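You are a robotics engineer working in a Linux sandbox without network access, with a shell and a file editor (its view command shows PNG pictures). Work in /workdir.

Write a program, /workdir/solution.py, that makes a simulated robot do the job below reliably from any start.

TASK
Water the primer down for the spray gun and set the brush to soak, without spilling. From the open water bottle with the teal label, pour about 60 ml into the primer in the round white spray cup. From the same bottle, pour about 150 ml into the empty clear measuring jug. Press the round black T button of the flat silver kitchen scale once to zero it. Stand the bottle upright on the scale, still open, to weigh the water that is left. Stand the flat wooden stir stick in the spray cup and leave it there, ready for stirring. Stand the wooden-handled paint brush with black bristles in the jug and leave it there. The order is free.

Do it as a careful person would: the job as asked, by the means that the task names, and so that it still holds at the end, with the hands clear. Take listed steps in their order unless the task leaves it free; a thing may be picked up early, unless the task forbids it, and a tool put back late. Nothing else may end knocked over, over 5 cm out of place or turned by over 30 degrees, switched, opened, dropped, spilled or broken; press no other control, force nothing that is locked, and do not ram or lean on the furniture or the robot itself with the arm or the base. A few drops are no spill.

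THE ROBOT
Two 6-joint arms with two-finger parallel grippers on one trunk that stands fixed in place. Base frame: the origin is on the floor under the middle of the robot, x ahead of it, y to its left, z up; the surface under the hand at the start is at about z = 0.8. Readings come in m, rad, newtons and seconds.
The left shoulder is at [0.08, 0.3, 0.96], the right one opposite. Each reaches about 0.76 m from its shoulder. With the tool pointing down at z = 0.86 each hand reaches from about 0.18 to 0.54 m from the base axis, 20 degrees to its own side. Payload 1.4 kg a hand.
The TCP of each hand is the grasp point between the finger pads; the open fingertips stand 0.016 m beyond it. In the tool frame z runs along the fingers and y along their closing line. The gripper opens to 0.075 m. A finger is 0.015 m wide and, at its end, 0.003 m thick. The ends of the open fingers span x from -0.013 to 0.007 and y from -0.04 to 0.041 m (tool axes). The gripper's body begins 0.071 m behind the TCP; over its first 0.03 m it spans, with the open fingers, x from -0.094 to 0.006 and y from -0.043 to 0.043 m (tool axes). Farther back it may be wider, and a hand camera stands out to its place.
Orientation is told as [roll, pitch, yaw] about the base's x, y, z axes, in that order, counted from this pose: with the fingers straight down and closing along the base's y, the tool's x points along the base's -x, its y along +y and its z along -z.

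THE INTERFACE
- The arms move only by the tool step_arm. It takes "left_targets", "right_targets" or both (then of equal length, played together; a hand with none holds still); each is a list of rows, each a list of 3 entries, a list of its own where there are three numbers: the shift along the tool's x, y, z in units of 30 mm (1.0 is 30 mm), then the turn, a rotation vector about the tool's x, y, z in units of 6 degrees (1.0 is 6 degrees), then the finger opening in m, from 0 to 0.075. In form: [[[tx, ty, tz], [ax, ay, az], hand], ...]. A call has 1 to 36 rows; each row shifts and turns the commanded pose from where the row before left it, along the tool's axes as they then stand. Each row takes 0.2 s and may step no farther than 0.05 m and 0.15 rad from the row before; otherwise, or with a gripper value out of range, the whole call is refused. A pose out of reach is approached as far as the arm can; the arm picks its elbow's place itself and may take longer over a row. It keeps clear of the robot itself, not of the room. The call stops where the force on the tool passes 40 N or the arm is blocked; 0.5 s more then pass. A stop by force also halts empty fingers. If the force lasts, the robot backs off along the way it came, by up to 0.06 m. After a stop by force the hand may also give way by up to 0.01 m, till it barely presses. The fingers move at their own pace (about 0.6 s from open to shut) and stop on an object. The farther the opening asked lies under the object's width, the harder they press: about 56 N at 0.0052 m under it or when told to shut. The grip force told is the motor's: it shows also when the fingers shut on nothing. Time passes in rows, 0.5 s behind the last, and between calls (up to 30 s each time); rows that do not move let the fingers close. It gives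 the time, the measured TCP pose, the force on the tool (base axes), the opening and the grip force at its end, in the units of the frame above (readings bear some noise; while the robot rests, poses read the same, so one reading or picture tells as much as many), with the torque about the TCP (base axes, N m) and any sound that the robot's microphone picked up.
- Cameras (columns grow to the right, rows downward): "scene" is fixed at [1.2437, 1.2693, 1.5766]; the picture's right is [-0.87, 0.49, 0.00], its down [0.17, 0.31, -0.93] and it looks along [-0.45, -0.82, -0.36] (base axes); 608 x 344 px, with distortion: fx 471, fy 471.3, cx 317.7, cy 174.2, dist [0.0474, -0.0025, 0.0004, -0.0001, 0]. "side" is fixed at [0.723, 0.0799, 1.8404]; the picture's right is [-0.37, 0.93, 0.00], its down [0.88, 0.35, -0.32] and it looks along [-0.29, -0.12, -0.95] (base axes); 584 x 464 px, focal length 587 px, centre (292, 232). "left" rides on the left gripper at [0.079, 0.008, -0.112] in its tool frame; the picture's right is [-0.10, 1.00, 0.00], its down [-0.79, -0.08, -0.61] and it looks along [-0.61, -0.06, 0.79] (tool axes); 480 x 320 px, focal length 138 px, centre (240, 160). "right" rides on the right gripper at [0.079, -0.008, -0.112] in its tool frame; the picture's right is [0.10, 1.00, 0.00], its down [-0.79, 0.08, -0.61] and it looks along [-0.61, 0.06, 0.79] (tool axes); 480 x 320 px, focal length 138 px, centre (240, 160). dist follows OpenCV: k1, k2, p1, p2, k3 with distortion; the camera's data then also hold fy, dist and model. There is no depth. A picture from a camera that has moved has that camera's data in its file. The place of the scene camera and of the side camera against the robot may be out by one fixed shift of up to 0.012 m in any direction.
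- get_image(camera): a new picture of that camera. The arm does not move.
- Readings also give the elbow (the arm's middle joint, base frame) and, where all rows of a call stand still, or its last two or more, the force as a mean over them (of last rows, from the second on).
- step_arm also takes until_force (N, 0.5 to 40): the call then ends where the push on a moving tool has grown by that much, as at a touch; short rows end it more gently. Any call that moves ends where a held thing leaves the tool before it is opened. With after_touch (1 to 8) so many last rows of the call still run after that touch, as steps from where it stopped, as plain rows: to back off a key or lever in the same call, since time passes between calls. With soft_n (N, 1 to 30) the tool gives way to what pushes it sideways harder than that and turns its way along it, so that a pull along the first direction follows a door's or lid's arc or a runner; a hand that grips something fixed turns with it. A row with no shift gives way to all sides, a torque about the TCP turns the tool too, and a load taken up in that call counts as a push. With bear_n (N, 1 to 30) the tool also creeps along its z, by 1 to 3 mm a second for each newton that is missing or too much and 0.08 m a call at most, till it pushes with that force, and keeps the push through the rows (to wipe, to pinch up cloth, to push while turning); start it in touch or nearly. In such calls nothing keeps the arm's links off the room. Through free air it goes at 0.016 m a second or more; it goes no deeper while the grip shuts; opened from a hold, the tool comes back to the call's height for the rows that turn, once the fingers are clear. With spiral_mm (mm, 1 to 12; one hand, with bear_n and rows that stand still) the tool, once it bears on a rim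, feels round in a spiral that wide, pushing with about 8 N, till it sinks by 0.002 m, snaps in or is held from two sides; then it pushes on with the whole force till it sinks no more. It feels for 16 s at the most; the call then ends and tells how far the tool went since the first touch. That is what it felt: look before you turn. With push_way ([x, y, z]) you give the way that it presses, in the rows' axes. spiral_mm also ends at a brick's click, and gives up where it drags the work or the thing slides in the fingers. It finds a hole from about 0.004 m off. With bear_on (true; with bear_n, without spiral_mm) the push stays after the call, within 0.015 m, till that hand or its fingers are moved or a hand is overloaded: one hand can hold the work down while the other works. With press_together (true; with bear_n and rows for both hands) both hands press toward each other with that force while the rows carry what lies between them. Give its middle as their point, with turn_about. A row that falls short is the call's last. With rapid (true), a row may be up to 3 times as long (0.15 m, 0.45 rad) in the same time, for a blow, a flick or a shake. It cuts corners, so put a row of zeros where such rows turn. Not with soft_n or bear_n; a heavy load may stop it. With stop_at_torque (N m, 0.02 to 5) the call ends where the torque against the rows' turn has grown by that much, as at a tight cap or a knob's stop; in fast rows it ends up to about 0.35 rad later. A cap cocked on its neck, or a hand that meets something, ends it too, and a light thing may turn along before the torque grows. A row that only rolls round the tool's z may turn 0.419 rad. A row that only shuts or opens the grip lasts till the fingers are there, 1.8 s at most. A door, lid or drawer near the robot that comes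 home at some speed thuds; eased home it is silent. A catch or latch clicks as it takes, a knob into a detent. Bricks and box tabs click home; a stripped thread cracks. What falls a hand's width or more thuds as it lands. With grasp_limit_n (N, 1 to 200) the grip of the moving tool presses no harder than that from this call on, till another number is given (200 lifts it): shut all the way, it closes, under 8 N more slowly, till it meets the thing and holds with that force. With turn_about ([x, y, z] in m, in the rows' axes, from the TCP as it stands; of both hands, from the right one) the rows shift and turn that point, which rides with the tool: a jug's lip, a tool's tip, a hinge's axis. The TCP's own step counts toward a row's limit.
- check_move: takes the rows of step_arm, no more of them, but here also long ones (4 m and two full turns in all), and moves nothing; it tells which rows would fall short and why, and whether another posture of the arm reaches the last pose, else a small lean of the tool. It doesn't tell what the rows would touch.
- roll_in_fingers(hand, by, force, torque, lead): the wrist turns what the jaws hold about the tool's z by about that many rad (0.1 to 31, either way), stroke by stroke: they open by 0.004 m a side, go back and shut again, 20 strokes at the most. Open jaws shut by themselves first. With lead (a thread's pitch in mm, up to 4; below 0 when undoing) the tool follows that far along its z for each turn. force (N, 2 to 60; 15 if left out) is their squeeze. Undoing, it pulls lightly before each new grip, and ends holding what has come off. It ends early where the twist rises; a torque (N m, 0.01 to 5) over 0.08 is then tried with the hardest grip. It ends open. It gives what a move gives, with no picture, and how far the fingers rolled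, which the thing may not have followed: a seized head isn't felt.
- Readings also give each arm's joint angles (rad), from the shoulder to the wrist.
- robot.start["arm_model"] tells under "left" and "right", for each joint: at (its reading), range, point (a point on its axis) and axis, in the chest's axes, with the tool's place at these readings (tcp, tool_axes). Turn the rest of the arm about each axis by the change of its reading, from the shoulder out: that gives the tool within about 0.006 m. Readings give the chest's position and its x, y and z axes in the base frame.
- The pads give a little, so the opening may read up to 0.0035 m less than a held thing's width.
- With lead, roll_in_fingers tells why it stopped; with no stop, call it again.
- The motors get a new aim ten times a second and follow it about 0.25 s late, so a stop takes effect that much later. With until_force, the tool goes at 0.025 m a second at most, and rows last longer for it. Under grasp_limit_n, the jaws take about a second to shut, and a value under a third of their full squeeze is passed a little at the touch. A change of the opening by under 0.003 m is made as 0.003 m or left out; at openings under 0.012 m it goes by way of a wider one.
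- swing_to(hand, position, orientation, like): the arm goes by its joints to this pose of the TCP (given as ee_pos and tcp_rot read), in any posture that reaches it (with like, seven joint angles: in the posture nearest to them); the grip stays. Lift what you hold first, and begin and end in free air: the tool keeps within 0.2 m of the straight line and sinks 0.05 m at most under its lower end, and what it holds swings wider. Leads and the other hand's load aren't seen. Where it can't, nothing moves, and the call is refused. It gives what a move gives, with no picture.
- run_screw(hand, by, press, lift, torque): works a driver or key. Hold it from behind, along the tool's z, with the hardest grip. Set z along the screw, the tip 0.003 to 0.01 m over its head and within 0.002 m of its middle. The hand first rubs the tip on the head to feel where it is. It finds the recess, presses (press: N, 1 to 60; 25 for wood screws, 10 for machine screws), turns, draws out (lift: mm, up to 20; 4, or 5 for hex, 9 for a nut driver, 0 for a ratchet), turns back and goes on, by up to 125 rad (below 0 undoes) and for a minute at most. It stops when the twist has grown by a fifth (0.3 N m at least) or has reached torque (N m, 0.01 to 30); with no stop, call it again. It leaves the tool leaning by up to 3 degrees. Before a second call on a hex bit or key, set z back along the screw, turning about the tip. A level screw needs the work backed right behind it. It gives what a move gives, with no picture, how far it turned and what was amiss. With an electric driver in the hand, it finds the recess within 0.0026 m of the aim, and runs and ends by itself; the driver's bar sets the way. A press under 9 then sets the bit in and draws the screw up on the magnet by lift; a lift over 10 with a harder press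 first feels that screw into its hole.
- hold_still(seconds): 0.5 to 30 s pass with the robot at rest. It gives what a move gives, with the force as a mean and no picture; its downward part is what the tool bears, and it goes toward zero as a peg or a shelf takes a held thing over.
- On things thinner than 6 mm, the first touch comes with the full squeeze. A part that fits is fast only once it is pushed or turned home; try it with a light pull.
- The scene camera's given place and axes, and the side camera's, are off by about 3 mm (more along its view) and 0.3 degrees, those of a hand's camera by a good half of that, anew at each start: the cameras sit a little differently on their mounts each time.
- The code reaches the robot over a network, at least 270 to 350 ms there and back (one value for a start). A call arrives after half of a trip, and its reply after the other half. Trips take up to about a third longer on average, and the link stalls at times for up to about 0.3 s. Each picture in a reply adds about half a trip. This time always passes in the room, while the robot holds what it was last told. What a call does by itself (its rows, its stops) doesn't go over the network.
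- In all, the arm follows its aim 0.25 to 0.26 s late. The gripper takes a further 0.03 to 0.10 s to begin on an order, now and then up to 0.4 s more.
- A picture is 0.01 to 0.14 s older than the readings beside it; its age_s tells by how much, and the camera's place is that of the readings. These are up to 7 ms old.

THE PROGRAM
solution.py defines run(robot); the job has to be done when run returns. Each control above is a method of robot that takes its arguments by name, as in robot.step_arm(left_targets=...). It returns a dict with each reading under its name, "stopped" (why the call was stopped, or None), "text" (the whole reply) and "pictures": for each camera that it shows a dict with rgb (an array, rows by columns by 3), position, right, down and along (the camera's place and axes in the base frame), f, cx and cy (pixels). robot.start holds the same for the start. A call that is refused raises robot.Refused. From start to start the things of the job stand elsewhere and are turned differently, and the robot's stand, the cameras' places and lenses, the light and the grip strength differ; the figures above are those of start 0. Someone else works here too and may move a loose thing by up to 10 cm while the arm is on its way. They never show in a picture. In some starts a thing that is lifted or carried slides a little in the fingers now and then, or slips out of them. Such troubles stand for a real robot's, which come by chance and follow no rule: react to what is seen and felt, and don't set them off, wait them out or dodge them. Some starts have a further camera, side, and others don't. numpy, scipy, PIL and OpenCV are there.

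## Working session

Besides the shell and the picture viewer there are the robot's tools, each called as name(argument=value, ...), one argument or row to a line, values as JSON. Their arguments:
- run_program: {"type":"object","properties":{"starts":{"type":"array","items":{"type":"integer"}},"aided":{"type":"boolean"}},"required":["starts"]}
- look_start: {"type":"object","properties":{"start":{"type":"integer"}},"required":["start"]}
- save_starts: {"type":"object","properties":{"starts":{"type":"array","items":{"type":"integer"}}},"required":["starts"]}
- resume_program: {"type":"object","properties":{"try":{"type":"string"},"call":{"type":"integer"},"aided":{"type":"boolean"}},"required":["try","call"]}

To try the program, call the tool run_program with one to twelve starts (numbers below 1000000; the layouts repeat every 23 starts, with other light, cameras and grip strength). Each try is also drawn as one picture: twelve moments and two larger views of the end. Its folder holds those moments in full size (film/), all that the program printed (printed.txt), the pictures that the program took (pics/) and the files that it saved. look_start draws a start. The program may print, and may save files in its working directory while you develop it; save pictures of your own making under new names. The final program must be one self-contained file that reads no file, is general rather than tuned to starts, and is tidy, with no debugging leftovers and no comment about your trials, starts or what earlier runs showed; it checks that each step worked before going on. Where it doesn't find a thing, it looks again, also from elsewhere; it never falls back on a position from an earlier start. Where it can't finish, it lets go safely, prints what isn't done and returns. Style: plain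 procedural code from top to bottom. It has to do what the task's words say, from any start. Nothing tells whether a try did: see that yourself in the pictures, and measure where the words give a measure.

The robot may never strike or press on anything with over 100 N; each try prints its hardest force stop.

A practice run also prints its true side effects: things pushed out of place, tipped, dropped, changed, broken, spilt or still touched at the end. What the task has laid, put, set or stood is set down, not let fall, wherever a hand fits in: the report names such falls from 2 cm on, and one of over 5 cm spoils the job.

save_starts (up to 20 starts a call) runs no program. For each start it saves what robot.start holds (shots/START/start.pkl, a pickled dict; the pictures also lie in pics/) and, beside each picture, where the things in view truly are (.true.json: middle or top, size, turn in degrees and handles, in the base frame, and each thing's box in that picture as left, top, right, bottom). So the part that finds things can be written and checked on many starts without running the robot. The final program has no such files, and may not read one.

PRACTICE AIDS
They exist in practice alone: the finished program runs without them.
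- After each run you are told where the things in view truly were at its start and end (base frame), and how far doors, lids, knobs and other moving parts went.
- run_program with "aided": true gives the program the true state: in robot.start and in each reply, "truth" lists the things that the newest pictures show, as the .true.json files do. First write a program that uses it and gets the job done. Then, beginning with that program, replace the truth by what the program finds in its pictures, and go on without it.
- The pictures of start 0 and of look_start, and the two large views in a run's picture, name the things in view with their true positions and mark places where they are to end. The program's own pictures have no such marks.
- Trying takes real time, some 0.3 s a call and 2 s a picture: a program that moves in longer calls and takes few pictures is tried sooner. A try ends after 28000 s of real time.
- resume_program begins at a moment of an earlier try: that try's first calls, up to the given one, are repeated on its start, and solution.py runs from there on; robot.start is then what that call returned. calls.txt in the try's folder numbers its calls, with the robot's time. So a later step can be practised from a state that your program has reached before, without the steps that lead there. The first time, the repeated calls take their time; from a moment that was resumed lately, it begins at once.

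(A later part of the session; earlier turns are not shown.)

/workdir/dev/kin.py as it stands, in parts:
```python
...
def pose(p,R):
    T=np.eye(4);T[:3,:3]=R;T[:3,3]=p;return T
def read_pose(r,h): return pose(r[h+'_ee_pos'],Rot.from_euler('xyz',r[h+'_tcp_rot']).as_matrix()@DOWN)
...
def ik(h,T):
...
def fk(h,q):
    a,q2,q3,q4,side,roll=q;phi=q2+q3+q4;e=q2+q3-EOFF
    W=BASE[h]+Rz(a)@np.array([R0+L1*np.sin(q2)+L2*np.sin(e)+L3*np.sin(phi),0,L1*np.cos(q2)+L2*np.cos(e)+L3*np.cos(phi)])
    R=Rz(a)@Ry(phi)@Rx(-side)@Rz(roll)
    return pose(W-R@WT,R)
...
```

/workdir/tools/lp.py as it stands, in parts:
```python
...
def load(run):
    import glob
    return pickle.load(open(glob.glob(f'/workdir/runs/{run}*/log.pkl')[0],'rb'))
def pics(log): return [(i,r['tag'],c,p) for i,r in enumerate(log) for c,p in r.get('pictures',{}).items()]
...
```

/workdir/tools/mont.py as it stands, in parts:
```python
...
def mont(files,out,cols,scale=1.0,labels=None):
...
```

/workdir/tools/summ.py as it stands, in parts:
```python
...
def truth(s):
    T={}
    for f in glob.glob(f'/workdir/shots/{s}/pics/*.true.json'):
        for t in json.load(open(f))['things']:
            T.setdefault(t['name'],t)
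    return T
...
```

run_program(
  starts=[1,24,47,70,93,116],
  aided=true,
)

```text
start 1: the program ran to its end; ended at 31 s after 17 calls; force stops 0; side effects: none; picture: runs/008_start1/film.png
truly, at the start (base frame, m): kitchen scale tare button middle [0.454, 0.225, 0.819], slid to -0.0 (shut 0.0, open 0.002); water bottle middle [0.723, 0.149, 0.9], turned 26.0 degrees; spray cup middle [0.577, 0.085, 0.86], turned 79.0 degrees; measuring jug middle [0.57, -0.125, 0.872], turned -90.0 degrees; kitchen scale pan top [0.558, 0.28, 0.818], turned -90.0 degrees; stir stick middle [0.388, 0.124, 0.802], turned 92.0 degrees; paint brush middle [0.419, -0.215, 0.808], turned -180.0 degrees; water bottle cap middle [0.41, 0.32, 0.805], turned -90.0 degrees; kitchen scale middle [0.54, 0.28, 0.809], turned -90.0 degrees
truly, at the end (base frame, m): kitchen scale tare button middle [0.454, 0.225, 0.819], slid to -0.0 (shut 0.0, open 0.002); water bottle middle [0.721, 0.145, 0.9], turned 21.0 degrees; spray cup middle [0.577, 0.085, 0.86], turned 79.0 degrees; measuring jug middle [0.57, -0.125, 0.872], turned -90.0 degrees; kitchen scale pan top [0.558, 0.28, 0.818], turned -90.0 degrees; stir stick middle [0.388, 0.124, 0.802], turned 92.0 degrees; paint brush middle [0.419, -0.215, 0.808], turned -180.0 degrees; kitchen scale middle [0.54, 0.28, 0.809], turned -90.0 degrees; paint can key middle [0.934, 0.321, 0.803], turned -51.0 degrees; dust sheet middle [1.025, 0.05, 0.8], its own corners [[0.625, 0.67, 0.8], [0.625, -0.57, 0.8], [1.425, -0.57, 0.8], [1.425, 0.67, 0.8]], 100% lying open
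truly, parts that move: kitchen scale tare button slides from 0 (shut) to 2 (open) mm: -0 at the start, -0 to -0 on the way, -0 at the end
F 5
shut t 12.9 read-cmd mm [0.6 0.9 7. ] deg [-0.2 -0.6 -0. ] F [-1.0, 2.0, 1.3] op 0.0605 2.8
    shut [0.723, 0.149, 0.9] 1 [0.062, 0.062, 0.199] tcp [0.7305 0.1464 0.8999]
lift t 16.2 read-cmd mm [-11.2   3.1 -57.1] deg [1.  7.8 0.2] F [0.2, -0.6, -5.4] op 0.0552 7.2
    lift [0.711, 0.151, 0.933] 1 [0.062, 0.062, 0.199] tcp [0.7187 0.1486 0.9358]
roll t 19.5 read-cmd mm [-10.1   3.8 -55.6] deg [0.6 8.6 0.5] F [8.0, -0.7, -4.8] op 0.0552 7.9
    roll [0.714, 0.155, 0.936] 30 [0.062, 0.062, 0.199] tcp [0.7198 0.1493 0.9373]
back t 22.9 read-cmd mm [-12.6   0.5 -40.7] deg [ 1.5  6.3 -0.1] F [-13.5, 1.1, -5.7] op 0.0552 7.2
    back [0.71, 0.146, 0.95] 1 [0.062, 0.062, 0.199] tcp [0.7173 0.146  0.9522]
    open [0.721, 0.145, 0.9] 0 [0.062, 0.062, 0.199] tcp [0.7287 0.1418 0.9011]

start 24: the program ran to its end; ended at 30 s after 17 calls; force stops 0; side effects: none; picture: runs/008_start24/film.png
truly, at the start (base frame, m): kitchen scale tare button middle [0.454, 0.225, 0.819], slid to -0.0 (shut 0.0, open 0.002); water bottle middle [0.723, 0.149, 0.9], turned 26.0 degrees; spray cup middle [0.577, 0.085, 0.86], turned 79.0 degrees; measuring jug middle [0.57, -0.125, 0.872], turned -90.0 degrees; kitchen scale pan top [0.558, 0.28, 0.818], turned -90.0 degrees; stir stick middle [0.388, 0.124, 0.802], turned 92.0 degrees; paint brush middle [0.419, -0.215, 0.808], turned -180.0 degrees; water bottle cap middle [0.41, 0.32, 0.805], turned -90.0 degrees; kitchen scale middle [0.54, 0.28, 0.809], turned -90.0 degrees
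truly, at the end (base frame, m): kitchen scale tare button middle [0.454, 0.225, 0.819], slid to -0.0 (shut 0.0, open 0.002); water bottle middle [0.726, 0.146, 0.9], turned 18.0 degrees; spray cup middle [0.577, 0.085, 0.86], turned 79.0 degrees; measuring jug middle [0.57, -0.125, 0.872], turned -90.0 degrees; kitchen scale pan top [0.558, 0.28, 0.818], turned -90.0 degrees; stir stick middle [0.388, 0.124, 0.802], turned 92.0 degrees; paint brush middle [0.419, -0.215, 0.808], turned -180.0 degrees; kitchen scale middle [0.54, 0.28, 0.809], turned -90.0 degrees; paint can key middle [0.934, 0.321, 0.803], turned -51.0 degrees; water bottle cap middle [0.41, 0.32, 0.805], turned -90.0 degrees; dust sheet middle [1.025, 0.05, 0.8], its own corners [[0.625, 0.67, 0.8], [0.625, -0.57, 0.8], [1.425, -0.57, 0.8], [1.425, 0.67, 0.8]], 100% lying open
truly, parts that move: kitchen scale tare button slides from 0 (shut) to 2 (open) mm: -0 at the start, -0 to -0 on the way, -0 at the end
F 7
shut t 12.9 read-cmd mm [-0.1  1.4  7.3] deg [-0.2 -0.7 -0.2] F [-10.1, 1.6, 0.9] op 0.0589 12.3
    shut [0.723, 0.15, 0.9] 0 [0.062, 0.062, 0.199] tcp [0.7298 0.1469 0.9002]
lift t 16.2 read-cmd mm [-11.    3.7 -55.5] deg [1.3 7.4 0.3] F [4.5, -0.8, -6.1] op 0.0575 4.5
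    lift [0.713, 0.152, 0.933] 0 [0.062, 0.062, 0.199] tcp [0.7189 0.1492 0.9374]
roll t 19.5 read-cmd mm [-10.8   4.1 -54.8] deg [0.8 8.4 0.5] F [8.1, -1.2, -4.2] op 0.0575 5.2
    roll [0.715, 0.155, 0.935] 31 [0.062, 0.062, 0.199] tcp [0.7191 0.1496 0.9381]
back t 22.9 read-cmd mm [-13.2   1.5 -39.8] deg [ 1.4  6.4 -0.1] F [-3.2, -0.2, -1.0] op 0.0575 4.4
    back [0.71, 0.146, 0.949] 5 [0.062, 0.062, 0.199] tcp [0.7167 0.147  0.9531]
    open [0.726, 0.146, 0.9] 0 [0.062, 0.062, 0.199] tcp [0.7306 0.144  0.9032]

start 47: the program ran to its end; ended at 30 s after 17 calls; force stops 0; side effects: none; picture: runs/008_start47/film.png
truly, at the start (base frame, m): kitchen scale tare button middle [0.454, 0.225, 0.819], slid to -0.0 (shut 0.0, open 0.002); water bottle middle [0.723, 0.149, 0.9], turned 26.0 degrees; spray cup middle [0.577, 0.085, 0.86], turned 79.0 degrees; measuring jug middle [0.57, -0.125, 0.872], turned -90.0 degrees; kitchen scale pan top [0.558, 0.28, 0.818], turned -90.0 degrees; stir stick middle [0.388, 0.124, 0.802], turned 92.0 degrees; paint brush middle [0.419, -0.215, 0.808], turned -180.0 degrees; water bottle cap middle [0.41, 0.32, 0.805], turned -90.0 degrees; kitchen scale middle [0.54, 0.28, 0.809], turned -90.0 degrees
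truly, at the end (base frame, m): kitchen scale tare button middle [0.454, 0.225, 0.819], slid to -0.0 (shut 0.0, open 0.002); water bottle middle [0.724, 0.146, 0.9], turned 21.0 degrees; spray cup middle [0.577, 0.085, 0.86], turned 79.0 degrees; measuring jug middle [0.57, -0.125, 0.872], turned -90.0 degrees; kitchen scale pan top [0.558, 0.28, 0.818], turned -90.0 degrees; stir stick middle [0.388, 0.124, 0.802], turned 92.0 degrees; paint brush middle [0.419, -0.215, 0.808], turned -180.0 degrees; kitchen scale middle [0.54, 0.28, 0.809], turned -90.0 degrees; paint can key middle [0.934, 0.321, 0.803], turned -51.0 degrees; dust sheet middle [1.025, 0.05, 0.8], its own corners [[0.625, 0.67, 0.8], [0.625, -0.57, 0.8], [1.425, -0.57, 0.8], [1.425, 0.67, 0.8]], 100% lying open
truly, parts that move: kitchen scale tare button slides from 0 (shut) to 2 (open) mm: -0 at the start, -0 to -0 on the way, -0 at the end
F 9
shut t 13.2 read-cmd mm [-0.6  0.7  8.4] deg [-0.5 -0.5 -0. ] F [-4.3, 0.7, 2.2] op 0.058 8.3
    shut [0.723, 0.149, 0.9] 1 [0.062, 0.062, 0.199] tcp [0.7293 0.1462 0.9013]
lift t 16.6 read-cmd mm [-10.9   3.4 -57.2] deg [1.2 7.7 0.4] F [-2.1, 0.3, -6.2] op 0.0559 8.1
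    lift [0.713, 0.152, 0.93] 1 [0.062, 0.062, 0.199] tcp [0.719  0.1489 0.9357]
roll t 19.9 read-cmd mm [-10.8   3.7 -54.1] deg [0.5 8.1 0.6] F [14.3, -1.8, -4.1] op 0.0559 8.8
    roll [0.715, 0.155, 0.935] 31 [0.062, 0.062, 0.199] tcp [0.7191 0.1492 0.9388]
back t 23.2 read-cmd mm [-12.    0.3 -36.3] deg [ 1.5  5.8 -0.1] F [-6.5, 0.9, -2.4] op 0.0559 7.9
    back [0.711, 0.145, 0.952] 1 [0.062, 0.062, 0.199] tcp [0.7179 0.1458 0.9566]
    open [0.724, 0.146, 0.9] 0 [0.062, 0.062, 0.199] tcp [0.7293 0.1431 0.9033]

start 70: the program ran to its end; ended at 31 s after 17 calls; force stops 0; side effects: none; picture: runs/008_start70/film.png
truly, at the start (base frame, m): kitchen scale tare button middle [0.454, 0.225, 0.819], slid to -0.0 (shut 0.0, open 0.002); water bottle middle [0.723, 0.149, 0.9], turned 26.0 degrees; spray cup middle [0.577, 0.085, 0.86], turned 79.0 degrees; measuring jug middle [0.57, -0.125, 0.872], turned -90.0 degrees; kitchen scale pan top [0.558, 0.28, 0.818], turned -90.0 degrees; stir stick middle [0.388, 0.124, 0.802], turned 92.0 degrees; paint brush middle [0.419, -0.215, 0.808], turned -180.0 degrees; water bottle cap middle [0.41, 0.32, 0.805], turned -90.0 degrees; kitchen scale middle [0.54, 0.28, 0.809], turned -90.0 degrees
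truly, at the end (base frame, m): kitchen scale tare button middle [0.454, 0.225, 0.819], slid to -0.0 (shut 0.0, open 0.002); water bottle middle [0.721, 0.147, 0.9], turned 23.0 degrees; spray cup middle [0.577, 0.085, 0.86], turned 79.0 degrees; measuring jug middle [0.57, -0.125, 0.872], turned -90.0 degrees; kitchen scale pan top [0.558, 0.28, 0.818], turned -90.0 degrees; stir stick middle [0.388, 0.124, 0.802], turned 92.0 degrees; paint brush middle [0.419, -0.215, 0.808], turned -180.0 degrees; kitchen scale middle [0.54, 0.28, 0.809], turned -90.0 degrees; paint can key middle [0.934, 0.321, 0.803], turned -51.0 degrees; dust sheet middle [1.025, 0.05, 0.8], its own corners [[0.625, 0.67, 0.8], [0.625, -0.57, 0.8], [1.425, -0.57, 0.8], [1.425, 0.67, 0.8]], 100% lying open
truly, parts that move: kitchen scale tare button slides from 0 (shut) to 2 (open) mm: -0 at the start, -0 to -0 on the way, -0 at the end
F 11
shut t 13.0 read-cmd mm [0.4 0.8 7. ] deg [-0.  -0.4 -0.2] F [-9.7, 2.1, 2.1] op 0.0595 7.8
    shut [0.723, 0.149, 0.9] 0 [0.062, 0.062, 0.199] tcp [0.7303 0.1463 0.8999]
lift t 16.3 read-cmd mm [-10.4   4.  -55.3] deg [1.3 7.3 0.3] F [0.4, -0.5, -6.0] op 0.0571 7.4
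    lift [0.713, 0.152, 0.934] 2 [0.062, 0.062, 0.199] tcp [0.7195 0.1495 0.9376]
roll t 19.6 read-cmd mm [ -9.8   4.3 -56.3] deg [0.8 8.3 0.5] F [8.6, -0.4, -3.3] op 0.0571 8.6
    roll [0.715, 0.156, 0.934] 30 [0.062, 0.062, 0.199] tcp [0.7201 0.1498 0.9366]
back t 23.0 read-cmd mm [-10.7   0.2 -36.4] deg [1.4 5.9 0.2] F [-9.5, 0.9, -4.0] op 0.0571 7.4
    back [0.712, 0.146, 0.954] 1 [0.062, 0.062, 0.199] tcp [0.7192 0.1457 0.9565]
    open [0.721, 0.147, 0.9] 0 [0.062, 0.062, 0.199] tcp [0.7279 0.1427 0.9021]

start 93: the program ran to its end; ended at 32 s after 17 calls; force stops 0; side effects: none; picture: runs/008_start93/film.png
truly, at the start (base frame, m): kitchen scale tare button middle [0.454, 0.225, 0.819], slid to -0.0 (shut 0.0, open 0.002); water bottle middle [0.723, 0.149, 0.9], turned 26.0 degrees; spray cup middle [0.577, 0.085, 0.86], turned 79.0 degrees; measuring jug middle [0.57, -0.125, 0.872], turned -90.0 degrees; kitchen scale pan top [0.558, 0.28, 0.818], turned -90.0 degrees; stir stick middle [0.388, 0.124, 0.802], turned 92.0 degrees; paint brush middle [0.419, -0.215, 0.808], turned -180.0 degrees; water bottle cap middle [0.41, 0.32, 0.805], turned -90.0 degrees; kitchen scale middle [0.54, 0.28, 0.809], turned -90.0 degrees
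truly, at the end (base frame, m): kitchen scale tare button middle [0.454, 0.225, 0.819], slid to -0.0 (shut 0.0, open 0.002); water bottle middle [0.722, 0.145, 0.9], turned 21.0 degrees; spray cup middle [0.577, 0.085, 0.86], turned 79.0 degrees; measuring jug middle [0.57, -0.125, 0.872], turned -90.0 degrees; kitchen scale pan top [0.558, 0.28, 0.818], turned -90.0 degrees; stir stick middle [0.388, 0.124, 0.802], turned 92.0 degrees; paint brush middle [0.419, -0.215, 0.808], turned -180.0 degrees; kitchen scale middle [0.54, 0.28, 0.809], turned -90.0 degrees; paint can key middle [0.934, 0.321, 0.803], turned -51.0 degrees; water bottle cap middle [0.41, 0.32, 0.805], turned -90.0 degrees; dust sheet middle [1.025, 0.05, 0.8], its own corners [[0.625, 0.67, 0.8], [0.625, -0.57, 0.8], [1.425, -0.57, 0.8], [1.425, 0.67, 0.8]], 100% lying open
truly, parts that move: kitchen scale tare button slides from 0 (shut) to 2 (open) mm: -0 at the start, -0 to -0 on the way, -0 at the end
F 13
shut t 13.3 read-cmd mm [0.5 0.7 7.6] deg [-0.3 -0.6  0. ] F [-3.1, 0.9, 1.4] op 0.0578 9.0
    shut [0.723, 0.149, 0.9] 1 [0.062, 0.062, 0.199] tcp [0.7304 0.1462 0.9005]
lift t 16.8 read-cmd mm [-10.    3.6 -55.2] deg [1.2 7.5 0.4] F [-0.9, 0.9, -4.9] op 0.0564 10.5
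    lift [0.713, 0.152, 0.934] 3 [0.062, 0.062, 0.199] tcp [0.7199 0.1491 0.9377]
roll t 20.2 read-cmd mm [-10.3   3.4 -53.8] deg [0.5 8.4 0.6] F [6.9, -0.4, -3.7] op 0.0564 10.6
    roll [0.715, 0.154, 0.937] 30 [0.062, 0.062, 0.199] tcp [0.7196 0.1489 0.9391]
back t 23.6 read-cmd mm [-11.5   1.  -35.1] deg [ 1.2  5.8 -0.1] F [1.0, -1.0, -3.8] op 0.0564 10.0
    back [0.711, 0.146, 0.955] 1 [0.062, 0.062, 0.199] tcp [0.7184 0.1465 0.9578]
    open [0.722, 0.145, 0.9] 0 [0.062, 0.062, 0.199] tcp [0.7283 0.1415 0.9019]

start 116: the program ran to its end; ended at 31 s after 17 calls; force stops 0; side effects: none; picture: runs/008_start116/film.png
truly, at the start (base frame, m): kitchen scale tare button middle [0.454, 0.225, 0.819], slid to -0.0 (shut 0.0, open 0.002); water bottle middle [0.723, 0.149, 0.9], turned 26.0 degrees; spray cup middle [0.577, 0.085, 0.86], turned 79.0 degrees; measuring jug middle [0.57, -0.125, 0.872], turned -90.0 degrees; kitchen scale pan top [0.558, 0.28, 0.818], turned -90.0 degrees; stir stick middle [0.388, 0.124, 0.802], turned 92.0 degrees; paint brush middle [0.419, -0.215, 0.808], turned -180.0 degrees; water bottle cap middle [0.41, 0.32, 0.805], turned -90.0 degrees; kitchen scale middle [0.54, 0.28, 0.809], turned -90.0 degrees
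truly, at the end (base frame, m): kitchen scale tare button middle [0.454, 0.225, 0.819], slid to -0.0 (shut 0.0, open 0.002); water bottle middle [0.724, 0.144, 0.9], turned 19.0 degrees; spray cup middle [0.577, 0.085, 0.86], turned 79.0 degrees; measuring jug middle [0.57, -0.125, 0.872], turned -90.0 degrees; kitchen scale pan top [0.558, 0.28, 0.818], turned -90.0 degrees; stir stick middle [0.388, 0.124, 0.802], turned 92.0 degrees; paint brush middle [0.419, -0.215, 0.808], turned -180.0 degrees; kitchen scale middle [0.54, 0.28, 0.809], turned -90.0 degrees; paint can key middle [0.934, 0.321, 0.803], turned -51.0 degrees; water bottle cap middle [0.41, 0.32, 0.805], turned -90.0 degrees; dust sheet middle [1.025, 0.05, 0.8], its own corners [[0.625, 0.67, 0.8], [0.625, -0.57, 0.8], [1.425, -0.57, 0.8], [1.425, 0.67, 0.8]], 100% lying open
truly, parts that move: kitchen scale tare button slides from 0 (shut) to 2 (open) mm: -0 at the start, -0 to -0 on the way, -0 at the end
F 15
shut t 12.9 read-cmd mm [0.1 2.2 7.8] deg [-0.3 -0.3 -0.1] F [-3.7, 0.5, 1.4] op 0.0582 7.7
    shut [0.724, 0.15, 0.9] 1 [0.062, 0.062, 0.199] tcp [0.73   0.1477 0.9007]
lift t 16.2 read-cmd mm [-10.4   4.2 -56.8] deg [1.1 7.6 0.3] F [-8.0, 1.2, -5.2] op 0.0554 10.9
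    lift [0.714, 0.153, 0.932] 1 [0.062, 0.062, 0.199] tcp [0.7195 0.1497 0.9361]
roll t 19.8 read-cmd mm [-11.9   3.5 -56.3] deg [0.6 8.6 0.4] F [12.8, -3.0, -3.8] op 0.0556 10.9
    roll [0.714, 0.154, 0.935] 31 [0.062, 0.062, 0.199] tcp [0.718  0.149  0.9366]
back t 23.1 read-cmd mm [-13.   -0.7 -37.6] deg [1.4 6.3 0. ] F [-7.3, 0.9, -4.0] op 0.0556 10.9
    back [0.71, 0.144, 0.951] 1 [0.062, 0.062, 0.199] tcp [0.7169 0.1448 0.9553]
    open [0.724, 0.144, 0.9] 0 [0.062, 0.062, 0.199] tcp [0.7287 0.1404 0.9025]
```

```bash
cd /workdir; cat > tools/qerr.py <<'E'
import sys;sys.path[:0]=['/workdir/dev','/workdir/tools']
from kin import *;from lp import load
np.set_printoptions(linewidth=200,suppress=True,precision=3)
for run in sys.argv[1:]:
  prev=None
  for i,r in enumerate(load(run)):
    if r['tag']!='go': continue
    h='left';qc=ik(h,r['cmd'][h]);qr=ik(h,read_pose(r,h))
    T=fk(h,qr);J=np.array([(fk(h,qr+1e-4*e)[2,3]-T[2,3])/1e-4 for e in np.eye(6)])
    if prev is not None: print(i,'err',((qr-qc)*1e3).round().astype(int),'moved',((qr-prev)*1e3).round().astype(int),'Jz',J.round(2),r['left_opening'])
    prev=qr
E
python3 tools/qerr.py 007 008_start93 008_start116
```

```text
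2 err [  1 -16  15   7  11   0] moved [ -232    78  -163 -1048  -325   157] Jz [ 0.   -0.57 -0.44 -0.19 -0.02  0.  ] 0.075
3 err [  5 -15  -3   8  -6   7] moved [ -23  212  190 -422    6   -5] Jz [ 0.   -0.61 -0.43 -0.19 -0.02  0.  ] 0.075
5 err [  6 -18  22 -16  -9   5] moved [ -31  258 -344   81   26  -16] Jz [ 0.   -0.66 -0.44 -0.19 -0.02  0.  ] 0.075
9 err [  4 -18  18 -11   5   3] moved [-2 -1 -5  6 14 -3] Jz [ 0.   -0.66 -0.44 -0.2  -0.02  0.  ] 0.054
12 err [ 5 28 18 48  3  4] moved [   1   10 -172  268   -2    1] Jz [ 0.   -0.65 -0.43 -0.18 -0.02 -0.  ] 0.047
16 err [ -6  19   3  31 -12   1] moved [ 131 -923 1376 -513  270 -139] Jz [ 0.   -0.43 -0.41 -0.19 -0.   -0.  ] 0.0465
20 err [ -8 -98 -87 224 -11   0] moved [ -2   1  15 -30   1  -1] Jz [ 0.   -0.43 -0.41 -0.19 -0.   -0.  ] 0.0465
23 err [ 1  0  0  0 -1  0] moved [ 1  0  0  0 -1  0] Jz [ 0.   -0.43 -0.41 -0.19 -0.   -0.  ] 0.0745
27 err [  2   9  -8 -11  -3   1] moved [   3 -296  127  158   -3    1] Jz [ 0.   -0.37 -0.43 -0.2  -0.   -0.  ] 0.0745
28 err [ 4 -6  4  2 -3  1] moved [ -53  352 -491  931   74 -205] Jz [ 0.   -0.31 -0.28 -0.03  0.   -0.  ] 0.0745
32 err [ -6  10 -15  20   8  -7] moved [   14  -232   536 -1109   -17   181] Jz [ 0.   -0.39 -0.42 -0.2   0.   -0.  ] 0.0745
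33 err [-3 -8  0 27  9 -6] moved [  11  289 -166 -120   -7    4] Jz [ 0.   -0.45 -0.4  -0.2   0.   -0.  ] 0.0745
34 err [-3 -5  1  8 11  2] moved [  0   3   1 -20   3   9] Jz [ 0.   -0.45 -0.4  -0.2   0.    0.  ] 0.047
37 err [ 1 32 27 57  3  2] moved [   4 -143 -293  549   -9   -1] Jz [ 0.   -0.44 -0.43 -0.18  0.    0.  ] 0.0457
2 err [  4  -7 -14  18   2  -6] moved [  -83    13   180 -1504  -373    94] Jz [ 0.   -0.57 -0.46 -0.21 -0.02 -0.  ] 0.0751
3 err [  6 -14   1  22 -10   3] moved [ -27  316   43 -351   16    0] Jz [ 0.   -0.61 -0.43 -0.21 -0.02 -0.  ] 0.0751
4 err [  4 -13   3   1  -8   7] moved [ -39  229 -366  115   38   -7] Jz [-0.   -0.67 -0.45 -0.21 -0.01  0.  ] 0.0751
6 err [  2 -13   3  -3  -2  -3] moved [ -2   1   1  -4   6 -10] Jz [ 0.   -0.67 -0.45 -0.22 -0.01  0.  ] 0.0578
8 err [ 2 48 24 59  4 -2] moved [   0  -71 -145  361    6    1] Jz [ 0.   -0.66 -0.45 -0.2  -0.02 -0.  ] 0.0564
10 err [  3  48   7  85  -1 -23] moved [-41 -38  80 -38  35 567] Jz [ 0.   -0.66 -0.45 -0.21 -0.01  0.02] 0.0564
12 err [-2 13 29 63  1  4] moved [  37    3  -75   41  -39 -561] Jz [-0.   -0.65 -0.45 -0.2  -0.02 -0.  ] 0.0564
14 err [ -2 -16  -6  22  -5  -6] moved [   0  102  131 -339   -6  -10] Jz [ 0.   -0.67 -0.45 -0.21 -0.01 -0.  ] 0.0561
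15 err [ -4 -18  -4  22  -5 -12] moved [-2 -1  1  0 -1 -6] Jz [ 0.   -0.67 -0.45 -0.21 -0.01 -0.  ] 0.0751
17 err [ -5  15 -13  14   5  -5] moved [  36 -196  359 -144  -25   17] Jz [ 0.   -0.61 -0.42 -0.21 -0.01 -0.  ] 0.0751
2 err [  1 -12  -2   8   6  -5] moved [  -85    -1   203 -1515  -367    95] Jz [ 0.   -0.57 -0.46 -0.21 -0.01 -0.  ] 0.075
3 err [ 4 -9  6 10 -3  3] moved [ -27  328   36 -353   19   -1] Jz [-0.   -0.61 -0.42 -0.21 -0.01 -0.  ] 0.075
4 err [  6 -15  10  -7  -5   6] moved [ -34  222 -364  119   33   -7] Jz [ 0.   -0.67 -0.45 -0.22 -0.01  0.  ] 0.075
6 err [  5 -15   2   6  -8  -3] moved [-1  1 -9 14 -3 -9] Jz [ 0.   -0.67 -0.44 -0.21 -0.01 -0.  ] 0.0582
8 err [ 4 48 29 55  0 -2] moved [  -2  -69 -138  347    8    1] Jz [ 0.   -0.65 -0.44 -0.2  -0.02 -0.  ] 0.0554
10 err [  3  45  19  79  -3 -19] moved [-42 -41  87 -39  37 571] Jz [ 0.   -0.65 -0.45 -0.21 -0.01  0.02] 0.0556
12 err [-6 13 33 68  9  4] moved [  32    5  -84   52  -29 -565] Jz [ 0.   -0.65 -0.45 -0.2  -0.02 -0.  ] 0.0556
14 err [ -5 -18  -7  27   0  -5] moved [   2  101  126 -339   -8   -8] Jz [ 0.   -0.67 -0.45 -0.21 -0.01 -0.  ] 0.0554
15 err [ -7 -17 -10  29   0 -10] moved [-2  1 -3  2  0 -5] Jz [ 0.   -0.67 -0.45 -0.21 -0.01 -0.  ] 0.0745
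17 err [-3 18 -7  6 -2 -5] moved [  40 -193  371 -159  -37   16] Jz [ 0.   -0.61 -0.42 -0.21 -0.02 -0.  ] 0.0745
```

```bash
cd /workdir; cat > dev/cam.py <<'E'
from kin import *
def camT(p): 
    R=np.stack([p['right'],p['down'],p['along']],1);U,_,V=np.linalg.svd(R);return pose(p['position'],U@V)
def project(p,X,T=None):
    T=camT(p) if T is None else T
    c=(np.asarray(X)-T[:3,3])@T[:3,:3];z=np.maximum(c[...,2],1e-4);x=c[...,0]/z;y=c[...,1]/z
    if 'dist' in p:
        k1,k2,p1,p2,k3=p['dist'];r2=np.minimum(x*x+y*y,2);k=1+r2*(k1+r2*(k2+r2*k3))
        x,y=x*k+2*p1*x*y+p2*(r2+2*x*x),y*k+p1*(r2+2*y*y)+2*p2*x*y
    return np.stack([p['f']*x+p['cx']-.5,p.get('fy',p['f'])*y+p['cy']-.5],-1)
def ortho(p,x0,x1,y0,y1,z,res,T=None):
    X,Y=np.meshgrid(np.arange(x0,x1,res),np.arange(y0,y1,res),indexing='ij')
    uv=project(p,np.stack([X,Y,np.full_like(X,z)],-1),T).astype(np.float32)
    return cv2.remap(p['rgb'],uv[...,0],uv[...,1],cv2.INTER_CUBIC)
def start(s): return pickle.load(open(f'/workdir/shots/{s}/start.pkl','rb'))
E
cat > tools/t1.py <<'E'
import sys;sys.path[:0]=['/workdir/dev','/workdir/tools']
from cam import *;from summ import truth;from mont import mont
import os
np.set_printoptions(linewidth=200,suppress=True,precision=3)
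E={}
for s in sorted(int(x) for x in os.listdir('shots')):
    d=start(s);T=truth(s);b=T['kitchen scale tare button']['centre']
    for c,w in(('side',.025),('scene',.05),('left',.03)):
        o=ortho(d['pictures'][c],b[0]-w,b[0]+w,b[1]-w,b[1]+w,.82,.001).astype(np.float32).mean(2)
        g=cv2.GaussianBlur(o,(0,0),9)-cv2.GaussianBlur(o,(0,0),4.5);g=g/(cv2.GaussianBlur(o,(0,0),9)+5)
        i,j=np.unravel_index(g.argmax(),g.shape);E.setdefault(c,[]).append((i-w*1e3,j-w*1e3,g.max()))
for c,e in E.items():
    e=np.array(e);print(c,np.median(e,0),np.percentile(e,[16,84],0).T.tolist());print(e[:24,:2].astype(int).tolist())
E
python3 tools/t1.py
```

```text
side [-3.     0.     0.197] [[-25.0, 3.3599999999999994], [-9.36, 24.0], [0.15224458575248717, 0.2651107048988342]]
[[-25, 6], [-25, 24], [-5, 0], [5, -6], [1, 4], [0, 4], [-2, -10], [2, -5], [-9, -1], [-5, 6], [-6, -7], [-25, 24], [-2, -2], [-7, 0], [-25, 24], [-22, 24], [1, 2], [-24, 6], [-4, 25], [-25, 24], [-3, -7], [-25, -6], [4, -2], [-25, 8]]
scene [16.    -3.     0.302] [[3.6400000000000006, 30.0], [-34.08, 17.72], [0.23993221402168274, 0.38828393816947937]]
[[20, 11], [21, -16], [23, 9], [16, 27], [11, -43], [14, -9], [1, 19], [25, -2], [15, -27], [13, -7], [49, -41], [11, -12], [15, -16], [1, 14], [0, 15], [13, -3], [-2, -10], [-17, 49], [18, 29], [35, -13], [23, -6], [48, -36], [13, 1], [23, 17]]
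left [10.     7.5    0.496] [[-30.0, 30.0], [-0.35999999999999943, 19.0], [0.3432653319835663, 0.5976031494140625]]
[[-8, 3], [-10, 5], [30, 15], [-6, 0], [-30, 24], [29, 19], [21, -21], [9, 4], [1, 15], [30, 13], [-30, -30], [-13, 5], [30, 16], [29, 6], [16, 29], [30, 10], [-30, 19], [-12, 1], [-30, 12], [29, 15], [29, 5], [30, -30], [30, -1], [-30, -30]]
```

```bash
cd /workdir; cat > dev/reg.py <<'E'
from cam import *
TABLE=.8
def blur(a,s): return cv2.GaussianBlur(a,(0,0),s)
def sample(img,uv,border=0):
    m=uv.astype(np.float32).reshape(-1,2);n=len(m);w=1024;m=np.concatenate([m,np.zeros((-n%w,2),np.float32)]).reshape(-1,w,2)
    o=cv2.remap(img,m,None,cv2.INTER_LINEAR,borderMode=cv2.BORDER_CONSTANT,borderValue=border)
    return o.reshape(-1,*img.shape[2:])[:n].reshape(uv.shape[:-1]+img.shape[2:])
X0,Y0,RES,NX,NY=.16,-.64,.002,440,680
def plane_grid(k=1):
    X,Y=np.meshgrid(X0+(np.arange(NX*k)-(k-1)/2)*RES/k,Y0+(np.arange(NY*k)-(k-1)/2)*RES/k,indexing='ij');return np.stack([X,Y,np.full_like(X,TABLE)],-1)
G1,G2=plane_grid(),plane_grid(2)
def flat(p,T,hand):
    uv=project(p,G2,T).astype(np.float32);g=p['rgb'].astype(np.float32).mean(2)
    ok=(g>.33*np.median(g))&(g<252)
    if hand:
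        m=np.ones(g.shape,np.uint8);cv2.fillPoly(m,[np.array([[205,130],[280,130],[358,205],[330,260],[305,320],[175,320],[160,260],[125,205]])],0);ok&=m>0
    ok=cv2.erode(ok.astype(np.uint8),np.ones((3,3)),borderValue=0)
    a=cv2.resize(cv2.remap(np.log(g+8),uv,None,cv2.INTER_LINEAR),(NY,NX),interpolation=cv2.INTER_AREA)
    w=cv2.remap(ok,uv[::2,::2].copy(),None,cv2.INTER_NEAREST).astype(np.float32)
    d=G1-T[:3,3];z=d@T[:3,2];dist=np.linalg.norm(d,axis=2)
    foot=z*z/(p['f']*(T[2,3]-TABLE))*np.maximum(z/dist,.5)**-.5
    w*=(z>.02)&(foot<.009)
    return a,w
def band(a,w,s):
    f=lambda x,s:blur(x*w,s)/(blur(w,s)+1e-4)
    b=f(a,s)-f(a,3*s);return np.clip(b/np.sqrt(f(b*b,5*s)+.006**2),-1.6,1.6)*w
def nudged(T,d,c):
    R=Rot.from_rotvec(d[...,3:]).as_matrix();return (R@(T[:3,3]-c))+c+d[...,:3],R@T[:3,:3]
def carry(T,d,c,X):
    "where plane point X shows in the flat picture made with T, if the camera truly is at T nudged by d"
    p,R=nudged(T,d,c);ray=(X-p[...,None,:])@(R@T[:3,:3].T)
    Y=T[:3,3]+ray*((TABLE-T[2,3])/np.minimum(ray[...,2:],-1e-3))
    return np.stack([(Y[...,1]-Y0)/RES,(Y[...,0]-X0)/RES],-1)
def locate(p,ref,c,T=None,wide=True,sp=.008,dbg=None):
    T=camT(p) if T is None else T;T0=T;ra,rw=ref;rng=np.random.default_rng(0)
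    for s in ([3.,2.,1.2] if wide else [2.,1.2]):
        a,w=flat(p,T,True);A=band(a,w,s);B=band(ra,rw,s)
        ij=np.argwhere(w*rw>0)
        if len(ij)<1500: return T0,0,None
        pr=1/np.linalg.norm(G1[ij[:,0],ij[:,1]]-T[:3,3],axis=1)
        ij=ij[rng.choice(len(ij),min(len(ij)//2,8000),replace=False,p=pr/pr.sum())];X=G1[ij[:,0],ij[:,1]];b=B[ij[:,0],ij[:,1]];d=np.zeros(6)
        if s==3:
            D=np.concatenate([rng.normal(size=(3000,3))*.006,rng.normal(size=(3000,3))*.05],1)
            sc=sample(A,carry(T,D,c,X[:700]))@b[:700];D=D[np.argsort(-sc)[:6]]
        else: D=[d]
        best=None
        for d in D:
            off=np.r_[T[:3,3]-T0[:3,3],lg(T[:3,:3]@T0[:3,:3].T)];off[:3]-=np.cross(off[3:],T0[:3,3]-c)
            P=np.diag(1/np.array([sp]*3+[.07]*3)**2)
            for it in range(10):
                E=np.r_[np.zeros((1,6)),np.diag([5e-4]*3+[2e-3]*3),-np.diag([5e-4]*3+[2e-3]*3)]
                V=sample(A,carry(T,d+E,c,X));r=V[0]-b;J=(V[1:7]-V[7:])/(2*np.diag(E[1:7]))[:,None]
                W=(V[0]!=0)/(1+(r/.7)**2)**2*.03/s**2*4
                H=(J*W)@J.T;d=d-np.linalg.solve(H+P,1.5*(J*W)@r+P@(d+off))
            q=V[0]@b/np.sqrt((V[0]@V[0])*(b@b)+1e-9)
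            if best is None or q>best[0]: best=(q,d,H+P)
        T=pose(*nudged(T,best[1],c))
    if dbg is not None: dbg.append(np.clip(np.stack([band(*flat(p,T,True),1.2),B,B],-1)*70+128,0,255).astype(np.uint8))
    return T,best[0],np.sqrt(np.diag(np.linalg.inv(best[2])))
E
cat > tools/t2.py <<'E'
import sys;sys.path[:0]=['/workdir/dev','/workdir/tools']
from reg import *;from mont import mont
import time
np.set_printoptions(linewidth=200,suppress=True,precision=1)
dbg=[]
for s in list(range(12))+[23,46]:
    d=start(s);p=d['pictures']['side'];ref=flat(p,camT(p),False);o='%3d '%s
    for h in BASE:
        t=time.time();p=d['pictures'][h];c=np.array(d[h+'_ee_pos']);T,q,sd=locate(p,ref,c,dbg=dbg);D=T@np.linalg.inv(camT(p))
        o+=f"{h} q{q:.2f} dp{(D[:3,:3]@c+D[:3,3]-c)*1e3} dr{np.degrees(lg(D[:3,:3]))} | "
    print(o,sd*1e3,round(time.time()-t,1))
mont(dbg[:4],'v/a.png',2,1)
E
python3 tools/t2.py
```

```text
  0 left q0.31 dp[ 6.6  0.2 -7.7] dr[-2.8 -2.1  0.3] | right q0.41 dp[ 1.8 -1.9 -0.9] dr[-1.   2.3  4.3] |  [0.5 0.8 0.5 1.5 3.3 1.2] 0.7
  1 left q0.39 dp[ 0.2  1.7 -0.3] dr[ 0.7 -1.5 -2.1] | right q0.37 dp[ 3.5  7.4 -0.5] dr[-0.   1.4 -1.8] |  [0.5 0.9 0.5 1.7 3.4 1.4] 0.7
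  2 left q0.45 dp[ 1.5 -1.6 -2.7] dr[1.4 1.6 2.5] | right q0.56 dp[-1.4  1.5  0.3] dr[-1.7  3.  -1.2] |  [0.4 0.8 0.5 1.6 3.1 1.3] 0.7
  3 left q0.39 dp[ 8.6 -3.8 -3. ] dr[ 1.7 -2.6  0.3] | right q0.49 dp[ 6.2 -1.  -2.1] dr[-1.1 -2.2  1.7] |  [0.4 0.8 0.5 1.6 3.3 1.3] 0.6
  4 left q0.49 dp[ 4.6  7.1 -2.8] dr[ 2.3  0.5 -1.1] | right q0.50 dp[ 5.6  3.6 -1.5] dr[ 0.1 -0.1  2.9] |  [0.5 0.8 0.5 1.7 4.6 1.3] 0.7
  5 left q0.40 dp[ 1.  -2.1 -3.6] dr[-0.3  0.7  0. ] | right q0.45 dp[-1.4  2.8  2.1] dr[ 1.   1.5 -4.5] |  [0.4 0.7 0.5 1.2 2.5 1.2] 0.8
  6 left q0.31 dp[-2.5 -0.7 -2.5] dr[ 0.6 -0.3 -1.3] | right q0.16 dp[ 0.1 -7.  -3.4] dr[ 1.1 -0.7 -0.3] |  [0.7 0.9 0.8 3.  4.4 1.8] 0.6
  7 left q0.47 dp[ 4.8 -1.7 -1.4] dr[ 0.1  1.2 -4.1] | right q0.46 dp[ 7.4  1.2 -2. ] dr[-0.3  0.9 -1.7] |  [0.4 0.7 0.6 1.8 3.7 1.2] 0.7
  8 left q0.45 dp[-9.8  2.2 -1.8] dr[-0.8  0.5 -0.2] | right q0.52 dp[-3.3 10.1 -1.6] dr[-1.1 -0.5  1.2] |  [0.4 0.8 0.5 1.2 2.6 1.2] 0.8
  9 left q0.54 dp[-5.  -7.5 -0.8] dr[ 1.1 -0.4 -1.1] | right q0.42 dp[-2.9  3.2 -0.6] dr[-3.7  1.   2.1] |  [0.4 0.7 0.5 1.5 2.9 1.2] 0.7
 10 left q0.47 dp[-3.6 -3.  -3.4] dr[1.8 0.  2.3] | right q0.51 dp[-3.   3.5  1.2] dr[ 1.1  4.1 -4.6] |  [0.4 0.8 0.5 1.5 2.6 1.3] 0.9
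 11 left q0.46 dp[ 5.4 -0.8 -0.9] dr[-1.   0.   0.6] | right q0.38 dp[ 5.9  3.  -0. ] dr[ 0.7  1.6 -1.5] |  [0.5 0.8 0.5 1.6 3.2 1.3] 0.8
 23 left q0.26 dp[ 2.  -0.2  1.2] dr[-2.2 -0.7  0.7] | right q0.39 dp[ 0.7  0.4 -2.2] dr[-0.7  3.7  4.2] |  [0.5 0.9 0.5 1.6 3.8 1.3] 0.6
 46 left q0.36 dp[-1.5 -5.  -1.5] dr[-0.1  0.7  2. ] | right q0.44 dp[-1.2  1.2  1.5] dr[-0.8  4.2  4.3] |  [0.4 0.7 0.5 1.2 2.6 1.1] 0.6
```

View /workdir/v/a.png

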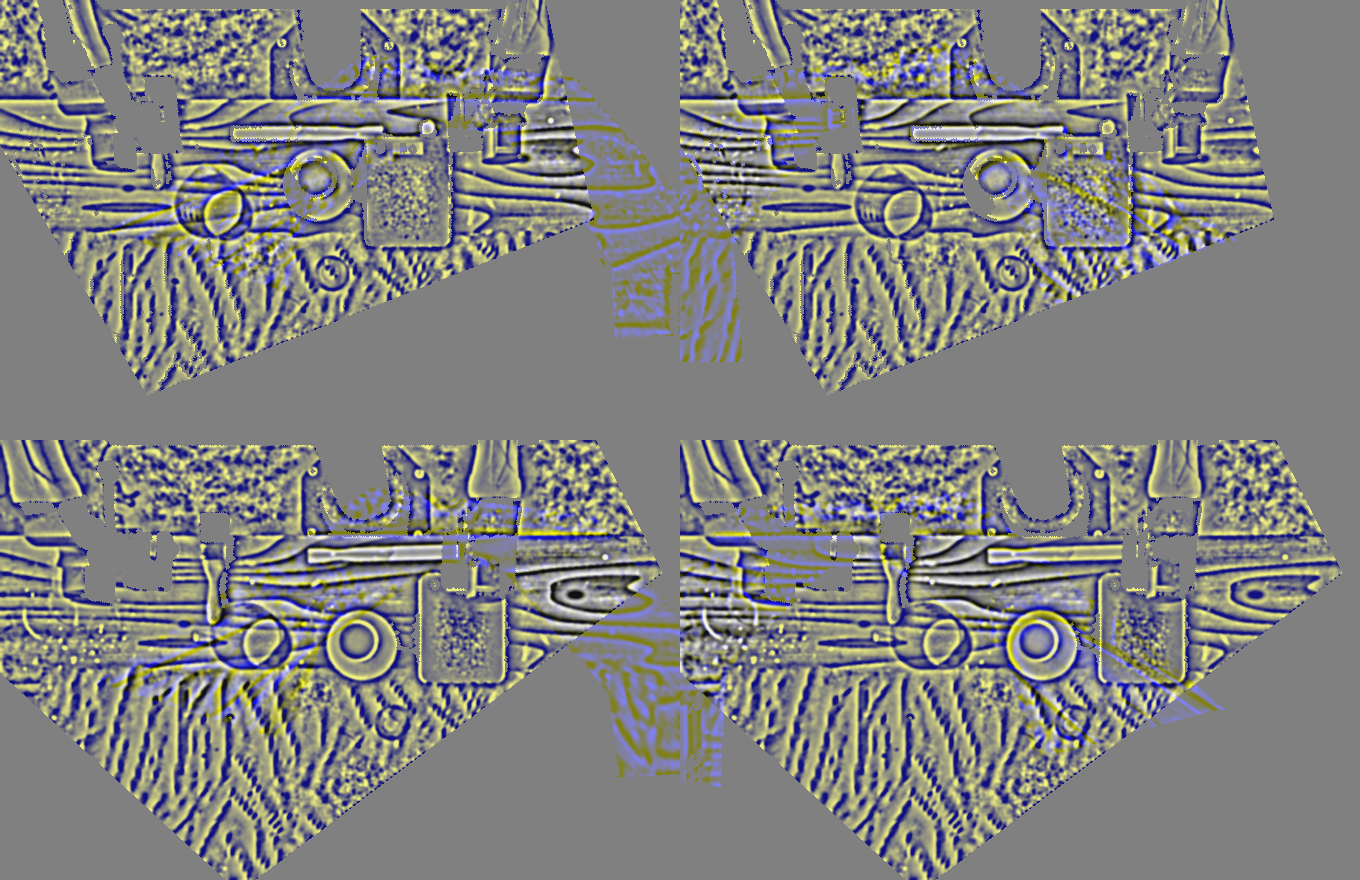

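```bash
cd /workdir; cat > tools/t3.py <<'E'
import sys;sys.path[:0]=['/workdir/dev','/workdir/tools']
from reg import *;from mont import mont;from lp import *
np.set_printoptions(linewidth=200,suppress=True,precision=1)
for run in sys.argv[1:]:
  log=load(run);p=log[0]['pictures']['side'];ref=flat(p,camT(p),False);print(run)
  for i,tag,h,p in pics(log):
    if h not in BASE: continue
    N=read_pose(log[i]['read'],h);c=N[:3,3];T,q,sd=locate(p,ref,c);D=T@np.linalg.inv(camT(p));dr=np.degrees(lg(D[:3,:3]))
    print(f"{i:3d} {tag:6s} {h[0]} q{q:.2f} dp{(D[:3,:3]@c+D[:3,3]-c)*1e3} dr{dr} tool{N[:3,:3].T@dr} sd{(sd*1e3).max() if q else 0:.1f} Q{ik(h,N)}")
E
python3 tools/t3.py 007 008_start93 008_start116 008_start47
```

```text
007
  0 start  r q0.51 dp[ 6.2 -1.  -2.1] dr[-1.  -2.2  1.7] tool[ 1.1 -2.2 -1.7] sd3.4 Q[-0.   0.5  1.6  1.1  0.  -0. ]
  0 start  l q0.39 dp[ 8.6 -2.7 -1.9] dr[ 1.6 -2.4  0.3] tool[-1.6 -2.4 -0.3] sd3.6 Q[-0.   0.5  1.6  1.1  0.   0. ]
  4 pre    l q0.16 dp[-3.7 -1.4  5.2] dr[-0.7 -3.3 -0.1] tool[-0.4 -3.1  1.3] sd3.7 Q[-0.3  0.7  1.4 -0.1 -0.3  0.2]
  6 at     l q0.19 dp[-4.2 -4.2  6.7] dr[-0.2 -2.4  0.4] tool[-0.9 -2.1  0.9] sd3.6 Q[-0.3  1.   1.  -0.  -0.3  0.1]
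 10 shut   l q0.21 dp[-5.3 -4.2  6.8] dr[-0.1 -2.7  0.5] tool[-1.1 -2.3  1.1] sd3.9 Q[-0.3  1.   1.  -0.  -0.3  0.1]
 13 lift   l q0.30 dp[ 0.3 -4.3  5.1] dr[ 0.1 -1.6  0.4] tool[-0.8 -1.3  0.7] sd4.1 Q[-0.3  1.   0.9  0.3 -0.3  0.1]
 17 over   l q0.34 dp[ 0.4 -1.9  3.7] dr[-1.3 -3.4  0.7] tool[-0.3 -3.6 -0.9] sd3.6 Q[-0.2  0.1  2.2 -0.2 -0.  -0. ]
 21 down   l q0.36 dp[-1.9 -0.9  3.4] dr[-1.4 -4.1  0.9] tool[-0.4 -4.3 -1. ] sd3.8 Q[-0.2  0.1  2.3 -0.3 -0.  -0. ]
 24 open   l q0.35 dp[-0.5 -2.   3.8] dr[-1.2 -3.7  1. ] tool[-0.7 -3.8 -1. ] sd3.3 Q[-0.2  0.1  2.3 -0.3 -0.  -0. ]
 29 w0     l q0.46 dp[ 7.9 -2.   0.5] dr[ 0.2 -3.6  1. ] tool[-0.5 -3.6 -0.8] sd4.1 Q[-0.2  0.1  1.9  0.8  0.1 -0.2]
 35 shut   l q0.28 dp[-2.7  1.   3. ] dr[-1.5 -4.2  0.8] tool[-0.4 -4.3 -1.1] sd3.3 Q[-0.2  0.2  2.3 -0.4  0.  -0. ]
008_start93
  0 start  r q0.42 dp[-4.6  1.6 -0.6] dr[ 0.2  2.1 -1.2] tool[-0.2  2.1  1.2] sd2.5 Q[-0.   0.5  1.6  1.   0.  -0. ]
  0 start  l q0.43 dp[-11.9  -2.    2.1] dr[ 0.3 -1.4 -2.1] tool[-0.4 -1.4  2.1] sd2.7 Q[-0.   0.5  1.6  1.   0.   0. ]
  5 at     l q0.29 dp[-8.4  2.6 -3.1] dr[ 1.8 -3.2  0.1] tool[-0.9 -2.1  2.9] sd3.5 Q[-0.2  1.   1.2 -0.4 -0.3  0.1]
  7 shut   l q0.28 dp[-8.5  1.1 -3.1] dr[ 1.8 -3.2  0.7] tool[-1.4 -2.   2.8] sd3.6 Q[-0.2  1.   1.2 -0.4 -0.3  0.1]
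  9 lift   l q0.20 dp[-9.8 -1.6 -1.9] dr[ 3.6 -0.5 -0.3] tool[-1.1  1.2  3.3] sd3.3 Q[-0.2  0.9  1.1 -0.  -0.3  0.1]
 11 roll   l q0.20 dp[-9.5  2.4 -1.6] dr[ 3.  -0.7 -1.9] tool[0.9 0.3 3.5] sd3.5 Q[-0.2  0.9  1.2 -0.1 -0.3  0.6]
 13 back   l q0.21 dp[-11.8  -3.1   0.7] dr[ 3.1 -0.6 -0.7] tool[-0.5  0.9  3. ] sd3.4 Q[-0.2  0.9  1.1 -0.  -0.3  0.1]
 16 open   l q0.23 dp[ 0.1 -3.7 -7.9] dr[ 4.3 -2.2  0.2] tool[-1.4  0.   4.6] sd3.5 Q[-0.2  1.   1.2 -0.4 -0.3  0.1]
008_start116
  0 start  r q0.50 dp[3.3 3.6 0.6] dr[-0.1  0.1 -2.1] tool[0.1 0.1 2.1] sd2.8 Q[-0.   0.5  1.6  1.  -0.  -0. ]
  0 start  l q0.44 dp[ 0.3 -0.9  0.8] dr[ 0.5 -1.2 -2. ] tool[-0.5 -1.2  2. ] sd3.7 Q[-0.   0.5  1.6  1.   0.   0. ]
  5 at     l q0.21 dp[-6.9  0.7 -0.1] dr[ 2.2 -2.8  0.7] tool[-1.5 -1.5  3. ] sd4.3 Q[-0.2  1.   1.2 -0.4 -0.3  0.1]
  7 shut   l q0.24 dp[-7.8  1.2  1. ] dr[ 2.4 -2.5  0.2] tool[-1.  -1.1  3.2] sd4.2 Q[-0.2  1.   1.2 -0.4 -0.3  0.1]
  9 lift   l q0.17 dp[-7.6  5.8 -1.4] dr[ 2.6 -1.8 -1.8] tool[ 0.5 -0.3  3.6] sd3.7 Q[-0.2  0.9  1.1 -0.  -0.3  0.1]
 11 roll   l q0.20 dp[-6.8  0.1 -1. ] dr[ 2.7 -1.9 -0.3] tool[-1.1  0.2  3.2] sd3.0 Q[-0.2  0.9  1.2 -0.1 -0.3  0.7]
 13 back   l q0.19 dp[-6.2  3.8  2.4] dr[ 2.8 -1.  -2.8] tool[1.5 0.5 3.8] sd3.5 Q[-0.2  0.9  1.1 -0.  -0.3  0.1]
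 16 open   l q0.18 dp[-8.   1.9  0.4] dr[ 2.2 -1.8 -1.3] tool[ 0.6 -0.6  3. ] sd4.3 Q[-0.2  1.   1.2 -0.4 -0.3  0.1]
008_start47
  0 start  r q0.38 dp[2.3 8.  1.4] dr[-0.3  1.1 -1.9] tool[0.3 1.1 1.9] sd3.0 Q[-0.   0.5  1.6  1.   0.  -0. ]
  0 start  l q0.44 dp[ 2.4  1.3 -0.7] dr[ 0.2 -1.1 -2.2] tool[-0.2 -1.1  2.2] sd3.8 Q[-0.   0.5  1.6  1.   0.   0. ]
  5 at     l q0.23 dp[-3.1  0.4  2.6] dr[ 2.3 -3.2  1.1] tool[-2.  -1.8  3.1] sd4.5 Q[-0.2  1.   1.3 -0.4 -0.3  0.1]
  7 shut   l q0.23 dp[-1.8  1.9  2.6] dr[ 2.  -2.7  0.1] tool[-0.8 -1.5  2.9] sd4.4 Q[-0.2  1.   1.2 -0.4 -0.3  0.1]
  9 lift   l q0.16 dp[-3.   2.4  1.3] dr[ 2.7 -1.6 -0.6] tool[-0.6 -0.2  3.1] sd3.7 Q[-0.2  0.9  1.1 -0.  -0.3  0.1]
 11 roll   l q0.23 dp[-4.  -1.2 -1.8] dr[ 2.3 -2.2 -0.7] tool[-0.9 -0.5  3.1] sd3.2 Q[-0.2  0.9  1.2 -0.1 -0.3  0.7]
 13 back   l q0.17 dp[-1.2 -0.6  5.1] dr[ 3.1 -0.7 -2. ] tool[0.7 0.9 3.5] sd3.4 Q[-0.2  0.9  1.1 -0.  -0.3  0.1]
 16 open   l q0.25 dp[-2.1  0.9  2.7] dr[ 1.8 -2.7 -0.5] tool[-0.3 -1.5  2.9] sd4.5 Q[-0.2  1.   1.2 -0.4 -0.3  0.1]
```

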